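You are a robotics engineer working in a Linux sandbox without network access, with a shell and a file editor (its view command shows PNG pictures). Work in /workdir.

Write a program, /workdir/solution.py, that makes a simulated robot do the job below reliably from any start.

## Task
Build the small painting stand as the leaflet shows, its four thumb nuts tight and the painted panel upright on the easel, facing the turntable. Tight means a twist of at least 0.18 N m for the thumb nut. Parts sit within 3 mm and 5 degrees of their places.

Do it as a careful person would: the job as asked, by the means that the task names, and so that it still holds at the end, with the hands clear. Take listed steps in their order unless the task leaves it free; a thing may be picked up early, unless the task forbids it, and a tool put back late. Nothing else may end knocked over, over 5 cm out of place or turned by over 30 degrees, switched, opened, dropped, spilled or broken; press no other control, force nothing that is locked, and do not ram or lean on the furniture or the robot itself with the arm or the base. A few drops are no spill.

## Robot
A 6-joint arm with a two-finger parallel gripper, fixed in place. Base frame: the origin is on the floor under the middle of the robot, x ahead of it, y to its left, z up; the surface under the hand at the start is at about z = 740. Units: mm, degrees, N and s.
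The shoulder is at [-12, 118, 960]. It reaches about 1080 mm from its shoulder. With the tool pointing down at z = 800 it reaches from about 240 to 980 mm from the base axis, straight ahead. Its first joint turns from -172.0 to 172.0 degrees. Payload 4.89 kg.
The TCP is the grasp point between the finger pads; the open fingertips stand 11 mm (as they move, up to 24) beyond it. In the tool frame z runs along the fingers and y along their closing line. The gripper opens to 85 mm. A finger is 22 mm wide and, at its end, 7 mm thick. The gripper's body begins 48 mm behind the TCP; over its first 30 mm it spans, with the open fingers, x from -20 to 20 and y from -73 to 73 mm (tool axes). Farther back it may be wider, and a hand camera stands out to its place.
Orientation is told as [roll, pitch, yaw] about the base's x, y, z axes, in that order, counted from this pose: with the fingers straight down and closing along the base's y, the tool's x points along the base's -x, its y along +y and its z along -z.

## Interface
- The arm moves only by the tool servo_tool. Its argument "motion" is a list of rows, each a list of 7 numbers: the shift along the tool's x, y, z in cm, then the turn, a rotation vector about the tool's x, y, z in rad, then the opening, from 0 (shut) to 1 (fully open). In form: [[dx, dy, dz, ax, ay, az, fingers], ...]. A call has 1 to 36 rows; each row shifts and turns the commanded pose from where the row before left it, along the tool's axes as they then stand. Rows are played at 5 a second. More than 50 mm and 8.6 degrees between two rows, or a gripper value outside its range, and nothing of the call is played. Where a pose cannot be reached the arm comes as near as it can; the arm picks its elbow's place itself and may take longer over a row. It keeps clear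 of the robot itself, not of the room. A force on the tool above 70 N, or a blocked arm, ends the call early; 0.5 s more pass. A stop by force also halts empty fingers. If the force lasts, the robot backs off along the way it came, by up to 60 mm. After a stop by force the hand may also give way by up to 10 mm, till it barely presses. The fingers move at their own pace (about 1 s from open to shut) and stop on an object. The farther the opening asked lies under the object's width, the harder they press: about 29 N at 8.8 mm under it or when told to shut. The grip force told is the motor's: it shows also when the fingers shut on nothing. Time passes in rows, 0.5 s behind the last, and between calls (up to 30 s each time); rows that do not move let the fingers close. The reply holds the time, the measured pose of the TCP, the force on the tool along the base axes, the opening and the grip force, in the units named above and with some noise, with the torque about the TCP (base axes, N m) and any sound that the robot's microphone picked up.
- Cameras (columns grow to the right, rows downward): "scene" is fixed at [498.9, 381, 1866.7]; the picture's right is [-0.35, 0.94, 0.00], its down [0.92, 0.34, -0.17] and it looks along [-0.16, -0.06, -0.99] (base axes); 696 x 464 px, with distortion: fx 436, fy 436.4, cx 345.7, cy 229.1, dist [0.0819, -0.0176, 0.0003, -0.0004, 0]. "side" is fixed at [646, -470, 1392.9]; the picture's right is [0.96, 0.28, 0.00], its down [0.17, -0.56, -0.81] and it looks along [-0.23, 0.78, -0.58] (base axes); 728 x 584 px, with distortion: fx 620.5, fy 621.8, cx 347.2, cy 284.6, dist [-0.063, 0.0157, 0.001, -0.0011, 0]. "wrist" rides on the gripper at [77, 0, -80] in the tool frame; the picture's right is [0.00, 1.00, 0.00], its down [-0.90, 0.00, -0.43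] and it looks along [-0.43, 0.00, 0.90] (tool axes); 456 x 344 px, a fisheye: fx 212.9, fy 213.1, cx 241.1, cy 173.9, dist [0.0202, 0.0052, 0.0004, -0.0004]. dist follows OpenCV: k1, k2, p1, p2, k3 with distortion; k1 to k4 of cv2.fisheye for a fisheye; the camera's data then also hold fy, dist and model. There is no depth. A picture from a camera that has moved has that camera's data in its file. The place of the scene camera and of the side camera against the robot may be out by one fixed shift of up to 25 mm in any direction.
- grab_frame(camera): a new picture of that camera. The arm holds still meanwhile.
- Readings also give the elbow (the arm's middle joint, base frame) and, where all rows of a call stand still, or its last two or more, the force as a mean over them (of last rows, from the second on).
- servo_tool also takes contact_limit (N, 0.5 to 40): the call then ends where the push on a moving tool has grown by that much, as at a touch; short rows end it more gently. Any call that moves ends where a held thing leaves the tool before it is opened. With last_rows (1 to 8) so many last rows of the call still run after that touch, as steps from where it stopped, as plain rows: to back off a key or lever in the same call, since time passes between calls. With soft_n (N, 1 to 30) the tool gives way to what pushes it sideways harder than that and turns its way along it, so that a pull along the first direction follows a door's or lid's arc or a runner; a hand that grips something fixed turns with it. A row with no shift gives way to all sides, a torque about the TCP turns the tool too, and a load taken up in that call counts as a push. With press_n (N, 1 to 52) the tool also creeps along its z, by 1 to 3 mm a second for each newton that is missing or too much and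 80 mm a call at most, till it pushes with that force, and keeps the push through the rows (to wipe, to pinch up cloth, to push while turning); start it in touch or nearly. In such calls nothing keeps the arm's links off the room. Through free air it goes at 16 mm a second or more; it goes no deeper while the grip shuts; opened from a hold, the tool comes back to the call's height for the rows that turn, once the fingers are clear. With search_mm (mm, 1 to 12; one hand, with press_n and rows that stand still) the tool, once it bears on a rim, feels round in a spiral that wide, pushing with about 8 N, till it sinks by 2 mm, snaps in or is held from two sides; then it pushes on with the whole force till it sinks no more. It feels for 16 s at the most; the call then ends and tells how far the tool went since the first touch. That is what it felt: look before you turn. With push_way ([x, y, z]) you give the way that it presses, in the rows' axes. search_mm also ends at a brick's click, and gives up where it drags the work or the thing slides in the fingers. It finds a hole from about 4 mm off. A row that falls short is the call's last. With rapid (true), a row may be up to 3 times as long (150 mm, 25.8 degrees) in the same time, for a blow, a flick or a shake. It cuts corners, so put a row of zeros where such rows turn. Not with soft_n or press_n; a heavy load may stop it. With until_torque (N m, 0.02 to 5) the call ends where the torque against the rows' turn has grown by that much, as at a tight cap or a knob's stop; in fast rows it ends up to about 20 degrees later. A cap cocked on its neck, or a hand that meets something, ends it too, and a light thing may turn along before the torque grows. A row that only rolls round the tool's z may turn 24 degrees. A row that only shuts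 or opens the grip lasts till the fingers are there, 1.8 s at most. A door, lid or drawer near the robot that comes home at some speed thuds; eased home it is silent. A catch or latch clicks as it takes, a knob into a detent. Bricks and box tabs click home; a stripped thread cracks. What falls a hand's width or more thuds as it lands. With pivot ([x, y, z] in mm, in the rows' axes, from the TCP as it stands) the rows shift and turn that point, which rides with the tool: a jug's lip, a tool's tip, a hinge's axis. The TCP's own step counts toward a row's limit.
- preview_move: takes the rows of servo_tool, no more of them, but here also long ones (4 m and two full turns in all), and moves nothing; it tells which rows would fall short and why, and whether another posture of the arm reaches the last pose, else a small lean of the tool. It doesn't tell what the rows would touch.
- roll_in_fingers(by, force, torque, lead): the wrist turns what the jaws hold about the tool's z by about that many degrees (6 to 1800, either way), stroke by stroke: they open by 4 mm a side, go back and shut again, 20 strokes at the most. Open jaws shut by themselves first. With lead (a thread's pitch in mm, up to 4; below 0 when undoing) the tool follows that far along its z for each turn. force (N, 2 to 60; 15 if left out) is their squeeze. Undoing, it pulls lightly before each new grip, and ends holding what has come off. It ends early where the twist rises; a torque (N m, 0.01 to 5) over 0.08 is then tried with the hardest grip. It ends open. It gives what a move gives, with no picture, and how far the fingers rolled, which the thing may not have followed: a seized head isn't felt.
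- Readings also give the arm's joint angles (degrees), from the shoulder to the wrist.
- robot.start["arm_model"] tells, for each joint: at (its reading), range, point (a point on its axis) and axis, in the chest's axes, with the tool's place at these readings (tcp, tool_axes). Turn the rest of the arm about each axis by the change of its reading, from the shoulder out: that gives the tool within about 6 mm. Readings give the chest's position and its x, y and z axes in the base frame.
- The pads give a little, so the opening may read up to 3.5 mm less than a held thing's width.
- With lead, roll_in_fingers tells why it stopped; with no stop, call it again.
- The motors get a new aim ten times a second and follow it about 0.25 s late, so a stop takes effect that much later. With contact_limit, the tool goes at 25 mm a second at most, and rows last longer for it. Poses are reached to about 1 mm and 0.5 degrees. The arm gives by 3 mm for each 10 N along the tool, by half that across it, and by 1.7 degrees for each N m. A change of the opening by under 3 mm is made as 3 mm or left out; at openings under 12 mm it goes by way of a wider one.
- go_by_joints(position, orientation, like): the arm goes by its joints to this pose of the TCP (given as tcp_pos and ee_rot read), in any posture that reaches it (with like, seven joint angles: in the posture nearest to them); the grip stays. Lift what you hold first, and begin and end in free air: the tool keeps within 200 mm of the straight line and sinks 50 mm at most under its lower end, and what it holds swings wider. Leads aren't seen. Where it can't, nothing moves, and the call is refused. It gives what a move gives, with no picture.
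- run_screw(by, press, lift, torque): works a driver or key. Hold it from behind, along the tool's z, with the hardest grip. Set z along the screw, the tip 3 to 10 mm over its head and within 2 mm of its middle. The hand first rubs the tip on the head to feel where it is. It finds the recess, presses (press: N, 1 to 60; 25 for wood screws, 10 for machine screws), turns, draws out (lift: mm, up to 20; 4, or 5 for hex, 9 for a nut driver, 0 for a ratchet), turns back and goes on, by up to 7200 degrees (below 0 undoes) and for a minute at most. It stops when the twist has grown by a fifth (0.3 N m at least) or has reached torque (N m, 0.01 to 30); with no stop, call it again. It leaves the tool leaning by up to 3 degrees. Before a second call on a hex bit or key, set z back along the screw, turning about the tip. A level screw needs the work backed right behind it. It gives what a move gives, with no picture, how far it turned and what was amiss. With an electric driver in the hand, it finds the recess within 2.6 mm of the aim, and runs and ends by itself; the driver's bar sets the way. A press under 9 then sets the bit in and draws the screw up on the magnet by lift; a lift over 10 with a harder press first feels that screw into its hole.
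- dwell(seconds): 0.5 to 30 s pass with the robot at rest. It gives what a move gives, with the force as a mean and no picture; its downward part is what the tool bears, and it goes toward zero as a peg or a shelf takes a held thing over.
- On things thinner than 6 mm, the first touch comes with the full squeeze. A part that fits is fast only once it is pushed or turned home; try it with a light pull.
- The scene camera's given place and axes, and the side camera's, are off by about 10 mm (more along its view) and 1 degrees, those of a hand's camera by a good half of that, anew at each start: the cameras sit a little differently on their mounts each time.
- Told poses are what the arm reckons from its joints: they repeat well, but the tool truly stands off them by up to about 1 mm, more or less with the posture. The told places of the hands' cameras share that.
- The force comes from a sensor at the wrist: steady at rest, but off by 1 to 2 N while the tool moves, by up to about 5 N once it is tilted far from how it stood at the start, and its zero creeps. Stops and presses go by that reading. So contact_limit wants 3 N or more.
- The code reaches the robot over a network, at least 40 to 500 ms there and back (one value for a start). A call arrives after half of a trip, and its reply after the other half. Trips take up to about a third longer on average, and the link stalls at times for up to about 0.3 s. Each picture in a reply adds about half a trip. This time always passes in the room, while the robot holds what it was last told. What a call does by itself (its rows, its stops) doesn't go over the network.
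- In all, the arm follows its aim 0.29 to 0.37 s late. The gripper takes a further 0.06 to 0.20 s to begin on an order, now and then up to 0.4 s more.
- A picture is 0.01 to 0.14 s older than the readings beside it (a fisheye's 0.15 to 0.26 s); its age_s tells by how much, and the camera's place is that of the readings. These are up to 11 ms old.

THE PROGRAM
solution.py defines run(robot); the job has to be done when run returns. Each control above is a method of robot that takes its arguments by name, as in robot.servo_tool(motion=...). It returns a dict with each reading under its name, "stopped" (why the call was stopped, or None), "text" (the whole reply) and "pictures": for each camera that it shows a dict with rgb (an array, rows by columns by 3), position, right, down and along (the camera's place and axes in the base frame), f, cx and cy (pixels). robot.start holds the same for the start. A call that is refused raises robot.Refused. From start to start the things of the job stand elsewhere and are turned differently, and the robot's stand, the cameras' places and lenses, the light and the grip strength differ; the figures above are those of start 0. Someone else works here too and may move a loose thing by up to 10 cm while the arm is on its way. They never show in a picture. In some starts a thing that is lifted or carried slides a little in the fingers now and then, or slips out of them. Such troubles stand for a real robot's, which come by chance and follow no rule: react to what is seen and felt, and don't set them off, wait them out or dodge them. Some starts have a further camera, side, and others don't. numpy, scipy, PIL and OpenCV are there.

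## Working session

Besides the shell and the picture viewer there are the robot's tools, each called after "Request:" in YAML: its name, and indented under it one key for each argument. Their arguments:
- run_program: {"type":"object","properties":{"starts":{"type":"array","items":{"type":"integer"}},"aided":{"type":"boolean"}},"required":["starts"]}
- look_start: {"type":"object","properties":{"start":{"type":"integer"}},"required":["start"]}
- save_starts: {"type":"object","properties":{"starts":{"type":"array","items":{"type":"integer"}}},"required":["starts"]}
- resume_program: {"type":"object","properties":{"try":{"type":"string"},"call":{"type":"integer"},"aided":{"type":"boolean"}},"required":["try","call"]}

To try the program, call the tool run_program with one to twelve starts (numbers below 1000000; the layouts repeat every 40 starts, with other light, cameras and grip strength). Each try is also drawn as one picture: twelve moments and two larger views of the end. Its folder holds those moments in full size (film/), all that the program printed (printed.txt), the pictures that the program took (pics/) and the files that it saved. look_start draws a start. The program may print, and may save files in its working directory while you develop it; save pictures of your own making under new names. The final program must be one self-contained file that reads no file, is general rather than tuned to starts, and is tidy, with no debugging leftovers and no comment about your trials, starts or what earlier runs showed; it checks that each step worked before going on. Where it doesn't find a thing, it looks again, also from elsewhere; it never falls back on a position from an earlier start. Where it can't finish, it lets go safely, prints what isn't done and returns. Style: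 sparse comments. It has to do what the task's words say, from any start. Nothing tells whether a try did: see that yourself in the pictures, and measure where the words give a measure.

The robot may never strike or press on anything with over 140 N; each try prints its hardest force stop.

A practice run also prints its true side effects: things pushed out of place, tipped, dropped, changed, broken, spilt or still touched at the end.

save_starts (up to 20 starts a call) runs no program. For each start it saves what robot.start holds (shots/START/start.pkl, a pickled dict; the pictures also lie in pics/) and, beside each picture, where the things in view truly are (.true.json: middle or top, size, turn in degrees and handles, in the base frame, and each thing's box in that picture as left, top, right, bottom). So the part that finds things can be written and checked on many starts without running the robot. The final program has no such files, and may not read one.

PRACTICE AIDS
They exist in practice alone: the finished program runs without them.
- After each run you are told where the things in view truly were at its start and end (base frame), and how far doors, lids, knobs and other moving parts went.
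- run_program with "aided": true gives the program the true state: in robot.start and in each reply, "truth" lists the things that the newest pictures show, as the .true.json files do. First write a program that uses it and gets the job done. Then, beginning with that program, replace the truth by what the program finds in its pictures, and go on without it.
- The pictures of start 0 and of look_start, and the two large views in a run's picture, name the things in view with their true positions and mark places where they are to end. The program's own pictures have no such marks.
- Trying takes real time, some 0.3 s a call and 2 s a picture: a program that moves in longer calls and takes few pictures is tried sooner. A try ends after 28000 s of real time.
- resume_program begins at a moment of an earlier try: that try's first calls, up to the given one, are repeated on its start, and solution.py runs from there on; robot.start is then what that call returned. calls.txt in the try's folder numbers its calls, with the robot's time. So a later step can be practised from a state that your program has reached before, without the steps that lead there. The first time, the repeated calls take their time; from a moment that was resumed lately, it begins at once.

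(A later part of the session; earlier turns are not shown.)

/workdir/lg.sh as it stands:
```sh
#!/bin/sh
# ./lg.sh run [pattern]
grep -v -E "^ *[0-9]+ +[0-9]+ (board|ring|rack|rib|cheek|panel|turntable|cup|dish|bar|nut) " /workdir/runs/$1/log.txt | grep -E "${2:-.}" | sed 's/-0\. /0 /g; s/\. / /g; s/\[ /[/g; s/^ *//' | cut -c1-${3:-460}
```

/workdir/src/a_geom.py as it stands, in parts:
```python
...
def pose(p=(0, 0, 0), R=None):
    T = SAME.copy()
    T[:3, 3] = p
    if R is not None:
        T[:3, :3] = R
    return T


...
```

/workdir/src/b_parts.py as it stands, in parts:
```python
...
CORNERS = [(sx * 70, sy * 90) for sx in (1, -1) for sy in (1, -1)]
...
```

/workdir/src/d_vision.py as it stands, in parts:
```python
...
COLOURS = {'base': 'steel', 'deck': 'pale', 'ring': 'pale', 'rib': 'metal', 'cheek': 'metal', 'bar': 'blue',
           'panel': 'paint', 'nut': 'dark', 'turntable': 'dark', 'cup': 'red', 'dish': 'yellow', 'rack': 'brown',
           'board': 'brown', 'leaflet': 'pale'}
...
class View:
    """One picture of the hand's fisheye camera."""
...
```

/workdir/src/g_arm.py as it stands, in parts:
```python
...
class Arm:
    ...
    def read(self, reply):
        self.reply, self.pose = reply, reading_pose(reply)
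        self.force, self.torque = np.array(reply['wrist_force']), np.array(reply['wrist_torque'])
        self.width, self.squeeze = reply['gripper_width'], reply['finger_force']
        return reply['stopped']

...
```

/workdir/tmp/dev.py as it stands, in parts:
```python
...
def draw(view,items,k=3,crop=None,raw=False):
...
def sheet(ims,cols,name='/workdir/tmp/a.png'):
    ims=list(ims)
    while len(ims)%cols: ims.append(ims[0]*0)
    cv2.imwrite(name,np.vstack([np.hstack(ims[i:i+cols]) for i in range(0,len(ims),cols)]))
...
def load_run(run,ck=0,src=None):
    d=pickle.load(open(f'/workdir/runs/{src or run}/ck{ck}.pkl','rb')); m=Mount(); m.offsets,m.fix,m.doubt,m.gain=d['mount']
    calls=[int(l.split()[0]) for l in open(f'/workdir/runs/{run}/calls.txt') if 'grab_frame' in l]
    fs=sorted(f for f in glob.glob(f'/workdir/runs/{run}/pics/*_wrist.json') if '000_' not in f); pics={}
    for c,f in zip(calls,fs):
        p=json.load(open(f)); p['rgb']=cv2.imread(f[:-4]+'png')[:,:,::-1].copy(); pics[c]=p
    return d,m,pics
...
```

Request:
run_program:
  starts: [1,15,21]

```text
start 1: the program ran to its end; ended at 493 s after 258 calls; force stops 0; side effects: stand nut2 on the floor; picture: runs/021_start1/film.png
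truly, at the start (base frame, mm): steel base plate middle [348.0, 407.0, 772.0], turned 132.0 degrees; truss rib middle [448.0, 267.0, 768.0], turned -45.0 degrees; truss rib middle [476.0, 238.0, 768.0], turned -45.0 degrees; deck plate middle [233.0, 607.0, 758.0], turned -53.0 degrees; ring arm middle [627.0, 117.0, 757.0], turned -47.0 degrees; easel cheek middle [508.0, 214.0, 812.0], turned -45.0 degrees; easel cheek middle [537.0, 186.0, 812.0], turned -45.0 degrees; cross bar middle [602.0, 509.0, 751.0], turned 169.0 degrees; cross bar middle [506.0, 463.0, 751.0], turned 140.0 degrees; small turntable middle [133.0, 460.0, 750.0], turned -94.0 degrees; rinse cup middle [223.0, 907.0, 766.0], turned -149.0 degrees; palette dish middle [322.0, 792.0, 749.0], turned -114.0 degrees; painted panel middle [632.0, 366.0, 834.0], turned -45.0 degrees; thumb nut middle [78.0, 817.0, 753.0], turned 45.0 degrees; thumb nut middle [149.0, 776.0, 760.0], turned 95.0 degrees; thumb nut middle [75.0, 498.0, 748.0], turned 47.0 degrees
truly, at the end (base frame, mm): steel base plate middle [347.0, 407.0, 772.0], turned 132.0 degrees; truss rib middle [301.0, 459.0, 761.0], turned -48.0 degrees; truss rib middle [394.0, 355.0, 761.0], turned -48.0 degrees; deck plate middle [347.0, 406.0, 781.0], turned 132.0 degrees; ring arm middle [281.0, 482.0, 788.0], turned 132.0 degrees; easel cheek middle [508.0, 214.0, 812.0], turned -45.0 degrees; easel cheek middle [537.0, 186.0, 812.0], turned -45.0 degrees; cross bar middle [602.0, 509.0, 751.0], turned 169.0 degrees; cross bar middle [506.0, 463.0, 751.0], turned 140.0 degrees; small turntable middle [133.0, 460.0, 750.0], turned -94.0 degrees; rinse cup middle [223.0, 907.0, 766.0], turned -149.0 degrees; palette dish middle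 [322.0, 792.0, 749.0], turned -114.0 degrees; painted panel middle [632.0, 366.0, 834.0], turned -45.0 degrees; thumb nut middle [78.0, 817.0, 753.0], turned 45.0 degrees; thumb nut middle [234.0, 399.0, 806.0], turned 76.0 degrees; thumb nut middle [711.0, 754.0, 13.0], turned 53.0 degrees
trouble 6 there is no room to grip it

start 15: the program ran to its end; ended at 634 s after 323 calls; force stops 0; side effects: none; picture: runs/021_start15/film.png
truly, at the start (base frame, mm): steel base plate middle [595.0, 41.0, 772.0], turned -163.0 degrees; truss rib middle [385.0, -133.0, 768.0], turned -90.0 degrees; truss rib middle [386.0, -173.0, 768.0], turned -90.0 degrees; deck plate middle [496.0, 298.0, 758.0], turned -88.0 degrees; ring arm middle [504.0, -346.0, 757.0], turned -86.0 degrees; easel cheek middle [392.0, -213.0, 812.0], turned -90.0 degrees; easel cheek middle [392.0, -253.0, 812.0], turned -90.0 degrees; cross bar middle [380.0, -71.0, 751.0], turned 31.0 degrees; cross bar middle [658.0, -276.0, 751.0], turned 102.0 degrees; small turntable middle [457.0, 461.0, 754.0], turned -94.0 degrees; rinse cup middle [626.0, 450.0, 778.0], turned -97.0 degrees; palette dish middle [699.0, 277.0, 749.0], turned -120.0 degrees; painted panel middle [586.0, -192.0, 834.0], turned -90.0 degrees; thumb nut middle [356.0, 171.0, 748.0], turned -139.0 degrees; thumb nut middle [644.0, 359.0, 748.0], turned 105.0 degrees; thumb nut middle [286.0, 479.0, 753.0], turned 93.0 degrees
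truly, at the end (base frame, mm): steel base plate middle [594.0, 41.0, 772.0], turned -163.0 degrees; truss rib middle [527.0, 21.0, 761.0], turned -163.0 degrees; truss rib middle [661.0, 61.0, 761.0], turned 17.0 degrees; deck plate middle [594.0, 42.0, 781.0], turned -164.0 degrees; ring arm middle [497.0, 13.0, 788.0], turned -164.0 degrees; easel cheek middle [392.0, -213.0, 812.0], turned -90.0 degrees; easel cheek middle [392.0, -253.0, 812.0], turned -90.0 degrees; cross bar middle [380.0, -71.0, 751.0], turned 31.0 degrees; cross bar middle [658.0, -276.0, 751.0], turned 102.0 degrees; small turntable middle [457.0, 461.0, 754.0], turned -94.0 degrees; rinse cup middle [626.0, 450.0, 778.0], turned -97.0 degrees; palette dish middle [699.0, 277.0, 749.0], turned -120.0 degrees; painted panel middle [586.0, -192.0, 834.0], turned -90.0 degrees; thumb nut middle [552.0, -65.0, 806.0], turned 179.0 degrees; thumb nut middle [644.0, 359.0, 748.0], turned 105.0 degrees; thumb nut middle [501.0, 108.0, 806.0], turned 107.0 degrees
trouble 6 it does not sit in its place

start 21: the program ran to its end; ended at 698 s after 363 calls; force stops 0; side effects: none; picture: runs/021_start21/film.png
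truly, at the start (base frame, mm): steel base plate middle [506.0, 508.0, 772.0], turned 69.0 degrees; truss rib middle [513.0, 261.0, 768.0], turned -44.0 degrees; truss rib middle [542.0, 233.0, 768.0], turned -44.0 degrees; deck plate middle [296.0, 631.0, 758.0], turned -45.0 degrees; ring arm middle [781.0, 196.0, 757.0], turned -43.0 degrees; easel cheek middle [575.0, 210.0, 812.0], turned -44.0 degrees; easel cheek middle [604.0, 182.0, 812.0], turned -44.0 degrees; cross bar middle [707.0, 397.0, 751.0], turned -44.0 degrees; cross bar middle [663.0, 331.0, 762.0], turned -44.0 degrees; small turntable middle [141.0, 707.0, 754.0], turned -50.0 degrees; rinse cup middle [274.0, 870.0, 766.0], turned 75.0 degrees; palette dish middle [362.0, 837.0, 749.0], turned 42.0 degrees; painted panel middle [695.0, 364.0, 834.0], turned -44.0 degrees; thumb nut middle [92.0, 623.0, 760.0], turned -26.0 degrees; thumb nut middle [60.0, 563.0, 748.0], turned -176.0 degrees; thumb nut middle [183.0, 767.0, 760.0], turned 92.0 degrees
truly, at the end (base frame, mm): steel base plate middle [505.0, 508.0, 772.0], turned 69.0 degrees; truss rib middle [529.0, 574.0, 761.0], turned -111.0 degrees; truss rib middle [480.0, 443.0, 761.0], turned -111.0 degrees; deck plate middle [506.0, 508.0, 781.0], turned 69.0 degrees; ring arm middle [542.0, 603.0, 788.0], turned 69.0 degrees; easel cheek middle [575.0, 210.0, 812.0], turned -44.0 degrees; easel cheek middle [604.0, 182.0, 812.0], turned -44.0 degrees; cross bar middle [707.0, 397.0, 751.0], turned -44.0 degrees; cross bar middle [663.0, 331.0, 762.0], turned -44.0 degrees; small turntable middle [141.0, 707.0, 754.0], turned -50.0 degrees; rinse cup middle [274.0, 870.0, 766.0], turned 75.0 degrees; palette dish middle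 [362.0, 837.0, 749.0], turned 42.0 degrees; painted panel middle [695.0, 364.0, 834.0], turned -44.0 degrees; thumb nut middle [446.0, 605.0, 806.0], turned -47.0 degrees; thumb nut middle [60.0, 563.0, 748.0], turned -176.0 degrees; thumb nut middle [366.0, 441.0, 748.0], turned -71.0 degrees
trouble 6 it does not sit in its place
```

```bash
cd /workdir; ./lg.sh 021_start1 "^ *[0-9]+ +[0-9]+ [^p]|pick" 260 
```

```text
30    44 CK 0
30    44 STEP 0 rib
34    81 inspect rib <[447.3 266.6 757.8 0 0 -45 ] d[-0.3 0.2 0 0 0 0 ] e0.88 c0.79 s0.83 n244>
37    91 pick <[447.3 266.7 757.8 0 0 134.8] d[0.1 0.1 0 0 0 -0.2] e1.00 c0.95 s0.98 n105> 0.07 [0 0 34.2 180 0 90 ]
42    98 grip 6.10 35.30 [0 0.5 1.3] [-0.9 -0.6 0.4 0.1 0.1 -0.1]
46   104 hold <[301.4 459 770.9 0.2 0 131.8] d[-0.3 0.1 -0.2 0 0 -0.1] e1.00 c0.04 s0.52 n53>
46   104 stand base <[347.7 407 750.6 0 0 131.6] d[0.3 0.4 -0.3 0 0 0 ] e0.98 c0.75 s0.87 n255>
47   106 entry False 8.75 [-0.4 0.1 8.7 0.2 0 0.3] [-0.4 0.4 0.5]
48   108 down True 0.35 [-0.5 -0.7 0.3 0 0 0.2] [-0.5 0.3 1.1] [0 -0.1 0 ]
51   111 stand base <[347.8 407 750.3 0 0 131.5] d[0.1 0 -0.3 0 0 -0.1] e1.00 c0.79 s0.89 n292>
51   111 check <[302.1 459.5 750.7 0.2 0.1 131.7] d[0.6 0.1 0.4 -0.2 0.1 0.1] e1.00 c0.19 s0.60 n127> [-0.4 -0.6 0.7 0 0 0.3]
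52   112 CK 1 cpu 40.97
52   112 STEP 1 rib
58   125 inspect rib <[475.6 238.3 757.4 0 0 -45.1] d[-0.1 0 -0.1 0 0 0 ] e0.90 c0.89 s0.89 n171>
61   132 pick <[475.2 238.2 757.4 0 0 134.8] d[-0.3 0 0 0 0 -0.1] e0.99 c0.91 s0.95 n96> 2.41 [0 30 34.2 180 0 90 ]
66   139 grip 6.10 35.30 [-0.4 0.6 1 ] [0 0.1 -0.3 0.1 0.1 0 ]
70   144 hold <[395.3 355.4 771 -0.2 0.1 131.9] d[-0.7 0.2 -0.4 0.1 0 -0.1] e0.97 c0.03 s0.50 n47>
70   144 stand base <[348 407 751.4 0 0 131.8] d[0.2 0 1.1 0 0 0.2] e0.84 c0.64 s0.74 n133>
71   146 entry False 8.80 [-0.6 0.5 8.9 -0.2 0.1 0.2] [-0.3 0.6 0.8]
72   149 down True -0.60 [0.2 -0.2 -0.5 -0.2 0.1 0.2] [-0.5 0.6 1.2] [-0.1 -0.1 0 ]
75   152 stand base <[347.7 406.9 751.5 0 0 131.6] d[-0.3 -0.1 0.2 0 0 -0.1] e0.88 c0.68 s0.78 n178>
75   152 check <[394.8 354.7 751.3 0 0.2 131.6] d[0.6 0.2 -0.2 -0.2 -0.2 0 ] e0.98 c0.23 s0.61 n101> [0.1 -0.6 -0.7 -0.2 0.1 0.3]
76   153 CK 2 cpu 46.21
76   153 STEP 2 deck
82   162 inspect deck <[232.6 606.4 761.9 0 0 -53.5] d[0 0 0 0 0 -0.] e0.95 c0.90 s0.92 n1115>
85   169 pick <[232.5 606.3 761.8 0 0 -53.5] d[-0.1 -0.2 0 0 0 0 ] e0.98 c0.93 s0.95 n396> 0.39 [0 2 11.9 180 0 90 ]
90   177 grip 24.00 36.50 [-0.7 0.3 0.8] [0 0.6 0.2 0.1 -0.1 0.1]
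94   186 hold <[348.2 406.8 826.9 0.2 -0.4 131.9] d[-0.2 0.1 0.2 -0.3 0 -0.1] e0.97 c0.90 s0.93 n314>
94   186 stand base <[348 406.6 750.3 0 0 131.5] d[0.2 -0.2 -1.2 0 0 -0.1] e0.94 c-0.04 s0.45 n33>
95   187 entry False 30.39 [0.4 0.1 30.4 0 0 -0.1] [-1 0.3 -2.8]
96   193 down True -0.91 [0 0.3 -0.9 0 -0.2 -0.1] [-0.6 0.3 -1.8] [-0.1 -0.1 0 ]
99   195 stand base <[348 406.5 751.6 0 0 131.8] d[0.3 -0.3 0.1 0 0 0.2] e0.00 c0.00 s0.00 n6>
99   195 check <[347.7 406.6 784.6 0 -0.3 131.4] d[0 -0.3 -0.9 0.3 0.2 -0.2] e0.96 c0.93 s0.95 n387> [0 0.3 -0.9 0 -0.2 -0.1]
100   197 CK 3 cpu 48.59
100   197 STEP 3 ring
106   208 inspect ring <[605.8 139.8 760.1 0 0 -47.4] d[0 0 0.1 0 0 0 ] e0.96 c0.81 s0.89 n708>
109   218 pick <[605.9 139.7 759.7 0 0 -47.4] d[0.1 -0.1 -0.4 0 0 0.1] e0.90 c0.56 s0.73 n315> 2.89 [-0.5 0 20.9 180 0 90 ]
114   226 grip 30.70 36.20 [-0.9 0.7 1.2] [-0.1 0.7 -0.1 0 0 0 ]
118   236 hold <[301.6 459.1 825.9 -0.4 -0.1 131.6] d[0 0.1 -0.3 -0.1 -0.2 -0.1] e0.86 c0.51 s0.69 n154>
118   236 stand deck <[347.7 406.6 783.9 0 0 131.4] d[0 0 -0.7 0 0 0 ] e0.99 c0.90 s0.94 n283>
119   238 entry False 22.94 [-0.6 0 22.9 0 0 0 ] [-0.8 0.6 0.3]
120   242 down True 0.44 [-0.4 -0.8 0.4 -0.1 -0.2 0 ] [-0.5 -0.1 1.6] [0 -0.1 0 ]
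123   245 stand deck <[347.2 406.9 784.1 0 0 131.4] d[-0.6 0.4 0.3 0 0 0 ] e0.94 c0.87 s0.90 n371>
123   245 check <[301.8 459.5 790.8 0.1 0 131.6] d[1.1 0 0.3 0.2 0.3 0 ] e0.89 c0.48 s0.69 n295> [-1.1 -1 0.2 -0.1 -0.2 0 ]
124   246 CK 4 cpu 51.30
124   246 STEP 4 nut
130   258 inspect nut <[149.2 776.1 751.9 0 0 0 ] d[0 0 0 0 0 -0.] e0.98 c0.50 s0.74 n209>
133   264 pick <[149.2 776.2 751.7 0 0 165 ] d[0 0.1 -0.2 0 0 0 ] e0.99 c0.63 s0.81 n102> 0.54 [0 0 28.3 180 0 90 ]
138   272 grip 25.60 37.00 [-0.5 -0.2 0.8] [0 -0.1 -0.9 -0.1 0.2 -0.2]
142   277 hold <[233.7 399.9 818.9 -0.9 0.4 146.8] d[-0.2 0 0.3 0 -1 0 ] e0.97 c0.45 s0.71 n38>
142   277 stand deck <[347.5 406.3 783.9 0 0 131.4] d[0.3 -0.6 -0.3 0 0 -0.1] e0.87 c0.63 s0.75 n223>
143   279 entry False 11.35 [-0.2 0.5 11.3 -0.3 -0.1 0.2] [-0.6 0.2 0.5]
144   282 down True 0.25 [-0.3 -0.1 0.3 -0.4 -0.2 0.2] [-0.1 -0.6 1.2] [0.1 0 0 ]
147   284 stand deck <[345.8 405.4 784.8 0 0 131.6] d[-1.7 -0.9 0.9 0 0 0.2] e0.84 c0.87 s0.86 n268>
147   284 check <[234.2 399.4 796.7 -0.5 0 131.8] d[2.1 1.5 -1.2 0.6 -0.2 0 ] e0.95 c0.71 s0.83 n105> [-0.4 -2.3 -0.6 -0.4 -0.2 15 ]
151   291 check <[234 399 797.8 -0.6 0.1 131.8] d[1.9 1.1 -0.2 0.5 -0.4 0 ] e0.98 c0.71 s0.84 n207> [-0.4 -2.3 -0.6 -0.4 -0.2 15 ]
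152   293 CK 5 cpu 57.12
152   293 STEP 5 nut
156   302 inspect nut <[135 837.2 751.7 0 0 0 ] d[0 0 0 0 0 -0.] e0.99 c0.68 s0.84 n204>
159   307 pick <[135.1 837.2 751.6 0 0 165 ] d[0.1 0 -0.1 0 0 0 ] e1.00 c0.58 s0.79 n102> 0.65 [0 0 28.3 180 0 90 ]
164   315 grip 25.90 36.60 [-0.8 0.2 0.8] [-0.1 0.2 0.1 -0.1 -0.1 0.1]
168   321 hold <[366.9 518.4 819.4 -0.7 0.2 146.7] d[-0.6 0 0.7 0 -0.9 0 ] e0.97 c0.49 s0.73 n42>
168   321 stand deck <[347.1 406.7 784.2 0 0 131.5] d[1.3 1.3 -0.6 0 0 0 ] e0.99 c0.93 s0.96 n227>
169   323 entry False 11.55 [-0.6 0.1 11.6 -0.4 0.1 0 ] [-0.4 0.2 0.6]
170   325 down True -0.25 [-0.3 -0.3 -0.2 0 0 0 ] [-0.5 0.8 1.1] [-0.1 -0.1 0 ]
173   328 stand deck <[346.9 406.6 784.2 0 0 131.7] d[-0.2 -0.1 0 0 0 0.1] e0.95 c0.89 s0.92 n265>
173   328 check <[368 519.4 796.5 -0.3 0 131.9] d[0.9 0.2 -0.8 0.5 0 0 ] e1.00 c0.70 s0.85 n102> [-0.5 -0.8 -0.2 0 0 14.9]
174   329 CK 6 cpu 61.46
174   329 STEP 6 nut
180   340 inspect nut <[74.8 497.6 740.1 0 0 0.2] d[0 0 0 0 0 -0.] e1.00 c0.60 s0.80 n208>
183   347 pick <[75 497.8 739.9 0 0 165.2] d[0.1 0.2 -0.2 0 0 0 ] e0.97 c0.57 s0.77 n108> 0.31 [0 0 28.3 180 0 90 ]
188   355 grip 25.90 37.40 [-0.4 0.7 0.8] [-0.2 0.3 0.5 -0.1 0.2 0 ]
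192   361 hold <[327.3 295.4 819.1 -1.5 0.4 132 ] d[-0.5 -0.1 0.7 0 -1.5 0 ] e0.96 c0.45 s0.71 n40>
192   361 stand deck <[345.1 405.2 784.7 0 0 131.6] d[-1.8 -1.4 0.6 0 0 -0.1] e0.76 c0.68 s0.72 n142>
193   363 entry False 11.24 [-0.1 0.4 11.2 -0.1 0 0.2] [-0.2 0.6 0.4]
194   366 down True -1.36 [0.4 0.4 -1.4 -0.1 0 0.2] [0.1 0.3 1 ] [-0.1 0 0 ]
195   367 SOUND heard: thud
197   368 stand deck <[345.5 405.3 784.6 0 0 131.7] d[0.4 0.1 -0.2 0 0 0.1] e0.85 c0.71 s0.78 n203>
197   368 check <[326.2 294.3 798.7 0.2 0.8 132 ] d[0.8 0.9 0.2 -0.4 -0.2 0 ] e0.19 c0.01 s0.10 n102> [0.8 0.9 -1.2 -0.1 0 0 ]
201   375 check <[326.7 294.4 799.9 -0.2 0.8 132 ] d[1.3 1 1.4 -0.3 -0.5 0 ] e0.14 c-0.00 s0.07 n208> [0.8 0.9 -1.2 -0.1 0 0 ]
203   383 check <[327 294.7 799.7 0 0.9 132 ] d[1.6 1.3 1.2 -0.4 -0.4 0 ] e0.13 c-0.01 s0.06 n312> [0.8 0.9 -1.2 -0.1 0 0 ]
205   386 TROUBLE Trouble('it does not sit in its place')
211   400 inspect nut <[328.6 296.5 739.7 10.1 6.6 0.5] d[4.5 2 0.8 10.7 5.7 0 ] e0.28 c0.22 s0.21 n43>
215   406 inspect nut <[330.9 296.4 788.7 -2.5 4.5 131.9] d[0.3 0.7 -0.6 -1.4 -4.5 0 ] e0.16 c0.11 s0.14 n196>
231   428 candidate nut <[962.8 182.1 751.6 89.8 0 150.3] d[-2 0.2 -1.2 0.2 -0.1 -7.2] e0.74 c0.68 s0.69 n31>
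235   440 inspect nut <[964.4 184.6 752.3 59.3 2.8 152.2] d[2.1 1.1 3.6 25.3 -17.1 3 ] e0.64 c0.53 s0.58 n96>
238   448 inspect nut <[962.5 199.3 737.8 4.9 -3.6 -0.2] d[0.3 -0.6 -2.3 4.8 -3.6 0 ] e0.62 c0.70 s0.62 n27>
238   448 TROUBLE Trouble('there is no room to grip it')
244   462 inspect nut <[946.6 199.9 750.4 71.1 -0.9 130.3] d[1.6 3.3 -0.3 13.4 -13.9 -1.8] e0.65 c0.65 s0.64 n71>
244   462 TROUBLE Trouble('there is no room to grip it')
250   475 inspect nut <[947.3 199.7 750.4 64.6 -3.2 128.1] d[-0.3 0 1.6 5.8 -3.6 -1.6] e0.76 c0.73 s0.73 n61>
250   475 TROUBLE Trouble('there is no room to grip it')
256   487 inspect nut <[958.6 187.3 749.5 84.4 -0.2 139.5] d[0.2 0.2 0.7 4.2 -3.3 -0.9] e0.74 c0.69 s0.66 n26>
256   487 TROUBLE Trouble('there is no room to grip it')
258   493 GIVE UP there is no room to grip it
```

```bash
cd /workdir && ./lg.sh 021_start15 "^ *[0-9]+ +[0-9]+ [^p]|pick" 230 | sed 's/the commanded pose is now the measured one//; s/the tool went since the first touch//'
```

```text
26    39 CK 0
26    39 STEP 0 rib
30    77 inspect rib <[383.5 -131.5 758.2 0 0 -89.9] d[0 0.1 0 0 0 0 ] e0.92 c0.75 s0.83 n268>
33    86 pick <[385.4 -132.4 758.2 0 0 90.1] d[1.9 -1 0 0 0 0 ] e1.00 c0.96 s0.98 n111> 0.24 [0 0 34.2 180 0 90 ]
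38    93 grip 6.00 20.70 [-0.1 0.7 -0.3] [-0.9 -0.5 -0.1 -0.2 -0.1 0 ]
42   100 hold <[525.1 20.9 770.1 0.7 0 17.1] d[-0.2 -0.6 -0.3 0 0.6 -0.1] e1.00 c0.11 s0.56 n53>
42   100 stand base <[593.1 40.5 750.4 0 0 -163.4] d[0.8 -0.5 -0.1 0 0 -0.1] e0.96 c0.80 s0.88 n262>
43   101 entry False 8.79 [0.2 -0.5 8.8 0 -0.1 0.1] [0.5 0.2 -0.6]
44   104 down True 0.59 [0.2 -0.3 0.6 0.4 0 0.1] [0 0.1 -0.1] [0 0 0.]
47   106 stand base <[592.8 40.6 750.4 0 0 -163.4] d[-0.3 0.1 0 0 0 0 ] e0.99 c0.80 s0.90 n300>
47   106 check <[526.2 19.7 750.2 -0.4 -0.1 -163.2] d[0.5 -1 -0.2 0.3 0.2 0.2] e1.00 c0.41 s0.70 n135> [-0.5 0.5 0.6 0.4 0 -179.9]
48   108 CK 1 cpu 40.97
48   108 STEP 1 rib
54   118 inspect rib <[384.5 -172.3 756.9 0 0 -89.8] d[-0.1 -0.1 -0.7 0 0 0.4] e0.91 c0.76 s0.83 n171>
57   123 pick <[383.9 -171.6 756.8 0 0 -89.8] d[-0.6 0.7 0 0 0 0 ] e0.99 c0.89 s0.94 n126> 2.82 [0 -45 34.2 180 0 90 ]
62   131 grip 6.00 20.70 [0.2 0.2 -0.3] [0.2 0.1 0 -0.1 0.2 -0.1]
66   138 hold <[659.1 60.8 771.4 0.6 0.1 16.7] d[0 -0.5 -0.5 0 0.6 -0.2] e1.00 c0.08 s0.54 n70>
66   138 stand base <[593.2 40.7 750.6 0 0 -163.2] d[0.3 0.1 0.2 0 0 0.2] e0.78 c0.64 s0.71 n126>
67   140 entry False 9.47 [-0.1 0.6 9.4 -0.1 0 -0.1] [0.2 0.1 -0.7]
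68   142 down True 3.47 [0.1 -0.5 3.7 0.3 0 -0.1] [0.4 -0.4 -0.5] [-0.1 0.1 0 ]
69   149 search : [0.2, -1.1, 0.1] stopped in row 10: it sank and bears again, or is held from two sides;  -0.53 [0.3 -1.5 -0.3 0.3 -0.2 0 ] [0.2 0.7 -0.
72   151 stand base <[593.1 40.5 750.2 0 0 -163.3] d[-0.1 -0.2 -0.4 0 0 -0.1] e0.84 c0.71 s0.77 n191>
72   151 check <[660.5 59.8 749.7 -0.3 0.5 -163.2] d[0.3 -0.9 -0.5 0.4 -0.4 0.1] e1.00 c0.23 s0.62 n127> [-0.5 1.2 0.1 0.3 -0.2 -179.9]
73   153 CK 2 cpu 44.02
73   153 STEP 2 deck
79   162 inspect deck <[494.7 297.4 760.9 0 0 -88 ] d[0 0 -0.2 0 0 0 ] e0.99 c0.82 s0.91 n1122>
82   167 pick <[495.6 297.4 761.2 -0.2 0.1 -87.8] d[0.9 0.1 0.3 0.1 0.1 0.1] e1.00 c0.87 s0.93 n336> 0.27 [0 2 11.9 180 0 -90 ]
87   175 grip 24.00 21.80 [0 -0.6 -0.4] [0.1 -0.3 -0.1 0.1 0 0.1]
91   181 hold <[592.2 40 825.3 0 0.3 -163.1] d[-0.2 -0.4 0 -0.2 0 -0.1] e0.99 c0.80 s0.89 n229>
91   181 stand base <[592.8 40.5 750.1 0 0 -163.3] d[-0.2 -0.1 -0.1 0 0 0 ] e0.88 c-0.57 s0.15 n25>
92   183 entry False 30.72 [0 -0.5 30.7 -0.2 0 -0.2] [0.1 0.2 -3.8]
93   188 down True -0.08 [-0.5 -0.1 -0.1 -0.1 0.1 -0.2] [0.1 -0.1 -2.3] [0 0.1 0 ]
96   191 stand base <[592.3 40.3 750.2 0 0 -163 ] d[-0.8 -0.2 0 0 0 0.3] e0.00 c0.00 s0.00 n6>
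96   191 check <[593.2 40.9 783.6 -0.2 0 -163.6] d[0.1 0.3 -0.6 0.1 0.1 -0.2] e0.99 c0.88 s0.93 n326> [-0.5 -0.1 -0.1 -0.1 0.1 -0.2]
97   192 CK 3 cpu 46.07
97   192 STEP 3 ring
103   203 inspect ring <[500.6 -314.2 759.6 0 0 -86 ] d[0 0 0 0 0 -0.] e0.98 c0.81 s0.89 n708>
106   207 pick <[501.6 -314.2 758.8 0 0 -86 ] d[1 0 -0.8 0 0 0 ] e0.98 c0.85 s0.92 n312> 2.73 [-0.5 0 20.9 180 0 -90 ]
111   215 grip 30.80 21.70 [0.5 0 0.1] [0.2 0.1 0.1 -0.1 -0.1 -0.1]
115   222 hold <[525.6 19.8 824.5 0.1 -0.1 -162.9] d[-0.3 -0.4 -0.3 0 0.1 -0.1] e0.88 c0.59 s0.73 n179>
115   222 stand deck <[593.4 41.2 784.3 0 0 -163.6] d[0.2 0.3 0.6 0 0 -0.1] e1.00 c0.90 s0.95 n257>
116   224 entry False 23.02 [0.3 0.3 23 -0.1 -0.1 0 ] [0 -0.1 -0.9]
117   229 down True -1.08 [0 0.1 -1.1 -0.3 -0.1 0 ] [0.6 -1 1.2] [0.2 0.1 0 ]
120   231 stand deck <[593 41.2 784.1 0 0 -163.6] d[-0.4 0.1 -0.2 0 0 0 ] e0.94 c0.85 s0.89 n366>
120   231 check <[525.9 20.8 789.7 -0.2 -0.2 -163.4] d[0.1 0 -0.8 0.2 0.3 -0.1] e0.95 c0.61 s0.78 n301> [-0.4 0.2 -0.9 -0.3 -0.1 0 ]
121   233 CK 4 cpu 48.46
121   233 STEP 4 nut
127   242 inspect nut <[354.2 171 740 0 0 -0.1] d[-0.1 0.2 0 0 0 0 ] e0.90 c0.53 s0.72 n210>
130   252 pick <[354.9 170.8 739.8 0 0 119.9] d[0.7 -0.2 -0.2 0 0 0 ] e0.96 c0.58 s0.77 n108> 0.11 [0 0 28.3 180 0 90 ]
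135   259 grip 25.60 21.50 [0.5 -0.2 0 ] [-0.2 -0.2 -0.2 0.2 -0.1 0 ]
139   265 hold <[551.9 -66.6 819.2 -1.3 0.3 76.5] d[-0.9 -0.4 0.6 0 -1.2 0 ] e0.91 c0.57 s0.74 n48>
139   265 stand deck <[593.5 41.5 784.5 0 0 -163.6] d[0.5 0.3 0.4 0 0 0 ] e0.91 c0.86 s0.89 n274>
140   266 entry False 10.84 [-0.5 -0.1 10.8 -0.2 0 0 ] [0.3 0 -0.3]
141   269 down True -0.66 [-0.3 -0.4 -0.7 -0.3 0.1 -0.1] [0.9 -0.1 -0.2] [-0.1 0 0 ]
144   272 stand deck <[593.1 41.7 784.6 0 0 -163.8] d[-0.4 0.2 0.1 0 0 -0.2] e0.88 c0.88 s0.88 n333>
144   272 check <[552.1 -65.2 796.7 0.1 0.6 -163.6] d[0.8 -0.6 -1.3 0.2 -0.5 0 ] e0.98 c0.79 s0.88 n102> [-0.9 1 -0.8 -0.3 0.1 -119.9]
145   273 CK 5 cpu 51.33
145   273 STEP 5 nut
151   284 inspect nut <[293.4 478.3 752.7 90 0 -86.9] d[0 0 -0.1 0 0 -0.3] e0.94 c0.74 s0.82 n256>
154   293 pick <[293.6 478 752.3 -90 0 93.1] d[0.2 -0.2 -0.4 0 0 0 ] e0.87 c0.73 s0.80 n107> 7.62 [0 -15.9 23.4 180 -50 90 ]
159   301 grip 25.20 21.60 [1 -0.3 0.5] [-0.2 -0.8 -0.6 -0.1 0 -0.2]
163   309 hold <[558.7 179.3 753.4 2.3 -0.1 135.1] d[-1 -0.3 0.5 0 2.2 0 ] e0.82 c0.58 s0.70 n71>
164   311 entry False 3.91 [-0.6 -0.4 3.9 0.1 0.1 0.1] [0.7 1.2 -2.8]
165   313 down True 0.31 [-0.4 -0.4 0.3 0.1 0.1 0.1] [1.1 1.3 -2.3] [-0.4 0.4 0 ]
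173   327 inspect nut <[558.6 180 740.3 0 0 0.1] d[0 -0.3 -0.2 0 0 0 ] e0.90 c0.59 s0.74 n215>
176   336 pick <[558.7 180.3 740.1 0 0 -179.9] d[0.1 0.3 -0.2 0 0 0 ] e0.96 c0.51 s0.74 n107> 0.27 [0 0 28.3 180 0 90 ]
181   344 grip 25.90 21.90 [0.6 0.3 0.2] [0.5 -0.2 0 0.1 0 -0.1]
185   350 hold <[500.8 107.5 818.8 -1.1 0.1 106.4] d[-0.5 -0.4 0.7 0 -1.2 0 ] e0.92 c0.49 s0.70 n46>
185   350 stand deck <[593.6 41.7 783.2 0 0 -163.5] d[0.6 0 -1.4 0 0 0.3] e0.73 c0.61 s0.67 n141>
186   352 entry False 10.92 [0 0.4 10.9 0.1 0.1 -0.2] [0 0.1 -0.5]
187   354 down True 1.32 [-0.4 -0.2 1.3 0.1 0.1 -0.2] [0.3 0.3 0.3] [0 0 -0.]
190   357 stand deck <[593.7 41.9 782.7 0 0 -163.6] d[0 0.2 -0.5 0 0 0 ] e0.83 c0.71 s0.77 n236>
190   357 check <[501.1 107.7 795.9 0.1 0.4 -163.4] d[0.4 -0.2 0.3 0.2 -0.3 0 ] e0.98 c0.58 s0.78 n102> [0 0.6 1.8 0.1 0.1 -90.1]
191   358 CK 6 cpu 59.01
191   358 STEP 6 nut
197   367 inspect nut <[332.9 416.9 754.1 90 0 27.8] d[0.1 -0.1 0.2 0 0 -0.5] e0.85 c0.57 s0.69 n233>
200   379 pick <[332.8 416.7 754 90 0 27.8] d[0 -0.2 -0.1 0 0 0 ] e0.87 c0.51 s0.69 n128> 8.21 [0 13.4 25.9 180 40 90 ]
205   387 grip 25.90 21.90 [-2.2 -3.4 0.3] [-0.1 0.4 0.2 0.1 0.1 0.1]
209   395 hold <[559.8 178.4 754.3 -0.8 0 44.9] d[-1.4 -0.4 1.2 0 -1 0.1] e0.84 c0.24 s0.54 n90>
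210   397 entry False 4.01 [-0.1 -0.3 4.1 -0.4 0 -0.1] [2.4 1.3 -1.4]
211   399 down True 0.21 [-0.1 -0.4 0.4 -0.7 0 -0.2] [2.1 2 -0.7] [-0.3 0.2 -0.3]
219   412 inspect nut <[558.1 180.9 740 0 0 44.9] d[0 -0.1 -0.1 0 0 0 ] e0.92 c0.52 s0.72 n208>
222   418 pick <[558.6 181 739.9 0 0 179.9] d[0.5 0.2 -0.1 0 0 0 ] e0.98 c0.51 s0.75 n108> 0.28 [0 0 28.3 180 0 90 ]
227   426 grip 25.60 21.80 [0.2 -0.1 -0.2] [0.1 -0.2 0.2 0.2 0 -0.3]
231   433 hold <[687.9 -24.2 817.2 -1.4 0.4 92 ] d[-1.3 -0.4 1.2 0 -1.3 0 ] e0.97 c0.58 s0.78 n46>
231   433 stand deck <[593.5 41.6 784.3 0 0 -163.7] d[-0.2 -0.4 1.6 0 0 -0.1] e0.98 c0.86 s0.92 n332>
232   434 entry False 11.35 [0.4 -0.4 11.3 0.2 0.1 0 ] [0.1 -0.3 -0.5]
233   437 down False -3.35 [-0.2 -0.4 -3.3 0.1 0.1 0 ] [2 -0.8 0.7] [-0.1 0 0 ]
236   440 stand deck <[593.3 41.8 784.4 0 0 -163.7] d[-0.2 0.2 0.1 0 0 0 ] e0.99 c0.89 s0.94 n380>
236   440 check <[685.2 -25.3 793.8 0.3 1.1 -163.4] d[-0.8 -0.5 -4.1 0.1 -1 0 ] e0.97 c0.68 s0.82 n102> [-0.4 0.6 -3.4 0.1 0.1 -105 ]
239   445 check <[685.9 -25.3 792.4 0.2 0.5 -163.4] d[-0.1 -0.5 -5.5 0 -0.5 0 ] e0.98 c0.72 s0.85 n204> [-0.4 0.6 -3.4 0.1 0.1 -105 ]
241   454 check <[685.8 -25.2 792.6 0.4 0.6 -163.4] d[-0.2 -0.4 -5.3 -0.1 -0.6 0 ] e0.97 c0.72 s0.84 n306> [-0.4 0.6 -3.4 0.1 0.1 -105 ]
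243   458 TROUBLE Trouble('it does not sit in its place')
250   475 inspect nut <[642.8 359 740.5 0 0 0 ] d[0 0 0 0 0 -0.] e0.97 c0.51 s0.74 n204>
250   475 TROUBLE Trouble('there is no room to grip it')
256   497 inspect nut <[685.4 -24.9 792.5 0 0 91.5] d[0 0 0 0 0 -0.] e0.95 c0.74 s0.85 n204>
259   504 pick <[685.6 -25.7 792.2 0 0 91.5] d[0.2 -0.8 -0.3 0 0 0 ] e0.99 c0.78 s0.89 n102> 0.10 [0 0 28.3 180 0 90 ]
264   512 grip 25.60 21.20 [0.7 -0.1 0 ] [0.1 0.4 -0.3 -0.1 -0.2 -0.2]
268   515 hold <[687.4 -24.5 818.2 -1.2 -0.1 91.7] d[-1.2 -0.4 1.4 0 -1.3 0 ] e0.96 c0.59 s0.77 n48>
268   515 stand deck <[593.2 41.5 784.5 0 0 -163.6] d[0 -0.3 0.1 0 0 0.1] e0.98 c0.87 s0.93 n339>
269   517 entry False 11.30 [0.9 -0.5 11.3 -0.1 -0.1 0.1] [0.9 0.1 -0.4]
270   520 down True -1.30 [1 0.6 -1.3 -0.1 -0.1 0.1] [0.1 0.1 -0.6] [-0.1 0 0 ]
273   522 stand deck <[592.8 41.7 784.4 0 0 -163.6] d[-0.4 0.2 -0.1 0 0 0.1] e0.99 c0.89 s0.94 n382>
273   522 check <[687.4 -24.9 798 0.4 -0.1 -163.3] d[1.8 -0.1 0.2 -0.3 0 0 ] e0.18 c0.08 s0.13 n102> [0.1 -0.7 -1.2 -0.1 -0.1 -105 ]
277   530 check <[684.1 -24.6 798 0.1 0.1 -163.3] d[-1.5 0.1 0.1 0.1 -0.1 0 ] e0.16 c0.15 s0.15 n204> [0.1 -0.7 -1.2 -0.1 -0.1 -105 ]
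279   538 check <[685.9 -26 796.6 0.5 0.3 -163.3] d[0.3 -1.2 -1.2 -0.3 -0.3 0 ] e0.22 c0.14 s0.18 n306> [0.1 -0.7 -1.2 -0.1 -0.1 -105 ]
281   541 TROUBLE Trouble('it does not sit in its place')
287   554 inspect nut <[642.6 358.3 739.7 0 0 0 ] d[0 0 0 0 0 -0.] e0.96 c0.56 s0.76 n204>
287   554 TROUBLE Trouble('there is no room to grip it')
293   572 inspect nut <[680.3 -25.1 794.8 1.6 15.9 91.9] d[0.3 -0.7 0.2 -15.9 1.8 -0.1] e0.63 c0.54 s0.55 n223>
295   581 inspect nut <[681.7 -25.6 793.8 -6 20.9 88.4] d[0.6 -0.2 -0.7 -4.7 -7.6 0.7] e0.54 c0.53 s0.46 n330>
297   586 inspect nut <[685 -25.3 794.9 -26.4 22.4 91.7] d[0.7 0.1 0.4 0.3 -17.3 1.9] e0.86 c0.71 s0.78 n462>
300   592 pick <[685 -25.6 794.7 -33.1 8.3 66.7] d[0 -0.3 -0.2 0 0 0 ] e0.89 c0.66 s0.77 n102> 1.83 [0 0 28.3 180 0 90 ]
305   600 grip 26.40 21.70 [1.7 1.4 -0.5] [0 0.1 0.2 0.1 0.2 0 ]
309   605 hold <[686.5 -24.6 817.6 -0.6 -0.3 91.8] d[-1.2 -0.4 1.2 0 -0.7 0 ] e0.93 c0.58 s0.76 n50>
309   605 stand deck <[593.2 41.5 784.4 0 0 -163.6] d[0.3 -0.2 0 0 0 0 ] e0.97 c0.87 s0.92 n338>
310   607 entry False 11.05 [0.6 0.1 11 0.2 -0.1 0.2] [-0.1 0 0.1]
311   609 down False -3.75 [-0.2 -0.3 -3.8 0 0 0.2] [1.9 -1.7 0.2] [-0.1 0 0 ]
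314   612 stand deck <[593 41.6 784.3 0 0 -163.6] d[-0.2 0.1 -0.1 0 0 0 ] e0.99 c0.90 s0.94 n378>
314   612 check <[685.1 -25.3 793.7 0.4 1.1 -163.3] d[-0.8 -0.5 -4 0 -1.1 0 ] e0.98 c0.72 s0.85 n102> [-0.3 0.5 -3.7 0 0 -104.9]
317   618 check <[685.4 -25.2 792.4 0 0.7 -163.3] d[-0.4 -0.4 -5.3 0.3 -0.6 0 ] e0.99 c0.81 s0.90 n204> [-0.3 0.5 -3.7 0 0 -104.9]
319   621 check <[685.4 -25 792.5 -0.2 0.7 -163.3] d[-0.4 -0.2 -5.2 0.5 -0.5 0 ] e0.97 c0.77 s0.87 n306> [-0.3 0.5 -3.7 0 0 -104.9]
321   630 TROUBLE Trouble('it does not sit in its place')
323   634 GIVE UP it does not sit in its place
```

```bash
cd /workdir && cat > lg.sh <<'EOF'
#!/bin/sh
# ./lg.sh run [pattern] [width]
grep -v -E "^ *[0-9]+ +[0-9]+ (board|ring|rack|rib|cheek|panel|turntable|cup|dish|bar|nut|pic) " /workdir/runs/$1/log.txt | grep -E "${2:-.}" | sed 's/-0\. /0 /g; s/\. / /g; s/\[ /[/g; s/ \]/]/g; s/^ *//; s/the commanded pose is now the measured one//; s/the tool went since the first touch//; s/ it sank and bears again, or is held from two sides/sank/' | cut -c1-${3:-260}
EOF
./lg.sh 021_start21 "STEP|stand|down|hold|TROUBLE|SOUND" 150 | head -48; cat > tmp/t12.py <<'EOF'
exec(open('/workdir/tmp/dev.py').read())
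d,m,pics=load_run('021_start1',4)
items=[(k,T) for k,T,s in d['things'] if k in('deck','ring')]
B=[T for k,T,s in d['things'] if k=='base'][0]
items+=[('stud',B@pose((x,y,0))) for x,y in CORNERS]; COLOURS['stud']='metal'
sheet([draw(View(pics[c],m,26),items,2) for c in (142,147,168,192)],2)
EOF
python3 tmp/t12.py
```

```text
28    44 STEP 0 rib
45   105 hold <[530.2 575.6 770.3 0.3 0.1 69.1] d[0.4 0.2 0.5 0.1 0.3 0.2] e0.93 c0.01 s0.47 n68>
45   105 stand base <[506.2 509.4 751.5 0 0 69.3] d[0.4 0.2 0.4 0 0 0.1] e0.95 c0.77 s0.86 n263>
47   109 down True -1.39 [-0.3 -0.2 -1.4 0.3 0.3 -0.3] [-1.2 -0.5 0.8] [0 -0.1 0]
50   112 stand base <[506.1 509.3 751.1 0 0 69.2] d[-0.1 -0.1 -0.4 0 0 -0.1] e0.92 c0.70 s0.81 n286>
51   113 STEP 1 rib
69   143 hold <[481.4 443.8 770.8 0 0 69.1] d[0 0.4 0.3 0.1 -0.2 0.1] e0.78 c0.03 s0.41 n44>
69   143 stand base <[506.3 509.1 751.7 0 0 69.2] d[0.2 -0.2 0.5 0 0 0] e0.84 c0.62 s0.73 n155>
71   147 down True -0.73 [0.3 0 -0.7 -0.1 0 0] [0.6 0.1 0.7] [0 0 0.]
74   150 stand base <[505.9 509.2 751.7 0 0 69.1] d[-0.4 0.1 0 0 0 0] e0.95 c0.63 s0.79 n205>
75   151 STEP 2 deck
93   179 hold <[505.6 508.9 827.5 0 -0.1 69.1] d[-0.1 0.7 0.1 0 0.1 -0.1] e0.92 c0.77 s0.85 n267>
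93   179 stand base <[505.8 508.9 751.7 0 0 69.5] d[-0.1 -0.4 0 0 0 0.3] e0.86 c-0.05 s0.41 n9>
95   186 down True -0.31 [-0.2 -0.3 -0.3 -0.1 0 0.1] [-0.8 0 -2.9] [0 -0.1 0.1]
98   189 stand base <[505.8 508.8 751.7 0 0 68.9] d[-0.2 -0.4 0 0 0 -0.2] e0.00 c0.00 s0.00 n6>
99   190 STEP 3 ring
115   227 TROUBLE Trouble('the grip missed it')
131   252 TROUBLE Slipped('it slipped out of the fingers')
151   287 hold <[530.2 574.9 826.7 0.4 -0.2 68.8] d[-0.4 0.6 -0.3 0 -0.1 -0.1] e0.79 c0.44 s0.62 n178>
151   287 stand deck <[506 509.2 785.5 0 0 69.2] d[-0.2 0.4 0 0 0 0] e0.93 c0.83 s0.88 n300>
153   291 down True 18.93 [0.2 -0.1 18.9 0.2 0.2 -0.1] [-0.8 0 0] [0.1 -0.1 0]
157   297 stand deck <[506.2 509.2 785.5 0 0 69.3] d[0.2 0 0 0 0 0.1] e0.90 c0.82 s0.86 n393>
158   298 STEP 4 nut
176   332 hold <[446.5 607.6 819.1 -0.8 0.2 144.3] d[-0.4 0.6 0.4 0 -0.9 0] e0.93 c0.55 s0.74 n60>
176   332 stand deck <[506.6 510.1 785 0 0 69.2] d[0.4 0.9 -0.4 0 0 0] e0.99 c0.93 s0.96 n331>
178   337 down True 0.59 [0 1 0.6 0.2 -0.2 -0.3] [-1 0.1 -0.6] [0.1 -0.1 0]
181   340 stand deck <[506.7 509.9 785.1 0 0 69.2] d[0 -0.2 0.1 0 0 0] e0.98 c0.92 s0.95 n408>
182   341 STEP 5 nut
200   373 hold <[615.8 544.2 820.1 -1.5 0.4 128.8] d[-0.7 0.6 0.7 0 -1.3 0] e0.91 c0.58 s0.75 n60>
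200   373 stand deck <[506.7 510.1 785.6 0 0 69.2] d[0.1 0.2 0.5 0 0 0] e0.97 c0.82 s0.90 n227>
202   377 down True -0.86 [-0.9 0.8 -0.9 -0.1 0 -0.3] [0.2 0.3 0.1] [0 0 0.]
205   380 stand deck <[506.7 509.6 785.2 0 0 69.2] d[-0.1 -0.5 -0.4 0 0 -0.1] e0.97 c0.84 s0.90 n264>
206   381 STEP 6 nut
224   409 hold <[397.6 478 819.5 -0.9 0.2 144] d[-0.6 0.6 0.7 0 -0.9 0] e1.00 c0.66 s0.83 n60>
224   409 stand deck <[507.1 507.8 784.9 0 0 68.1] d[0.4 -1.9 -0.3 0 0 -1.1] e0.64 c0.62 s0.63 n151>
226   414 down False -5.01 [0 0.4 -5 -0.1 -0.2 -0.1] [-0.5 -0.5 -0.2] [0.1 -0.1 0]
229   416 stand deck <[505.6 507.8 785.4 0 0 69.1] d[-1.5 0 0.5 0 0 1] e0.75 c0.74 s0.75 n192>
236   434 TROUBLE Trouble('it does not sit in its place')
242   446 TROUBLE Trouble('there is no room to grip it')
248   464 TROUBLE Trouble('there is no room to grip it')
266   498 hold <[396.5 476.4 819.4 -0.8 0.1 143.8] d[-0.5 0.6 0.7 0 -0.8 0] e0.99 c0.65 s0.82 n60>
266   498 stand deck <[504.2 506.5 785.3 0 0 69.1] d[-1.4 -1.3 -0.1 0 0 0.1] e0.81 c0.77 s0.79 n150>
268   503 down True -0.34 [-0.2 -0.6 -0.3 -0.5 0 -0.3] [-0.8 -0.3 2.5] [0 0 0.]
271   505 stand deck <[504.6 506.9 785.1 0 0 69] d[0.4 0.5 -0.1 0 0 -0.1] e0.78 c0.75 s0.77 n192>
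279   524 TROUBLE Trouble('it does not sit in its place')
301   568 hold <[660.7 30.5 767.1 -90.1 0 119.9] d[-0.9 0.5 0.7 0 0 0] e0.97 c0.34 s0.66 n74>
303   572 down True -1.62 [-0.2 1.6 -0.4 -0.1 0.1 0.1] [-0.5 -0.8 2.5] [0.1 -0.3 0]
326   628 hold <[133.1 545.6 755.5 1.9 0 165.1] d[-0.7 0.6 0.4 0 2.2 0.1] e0.96 c0.65 s0.80 n77>
```

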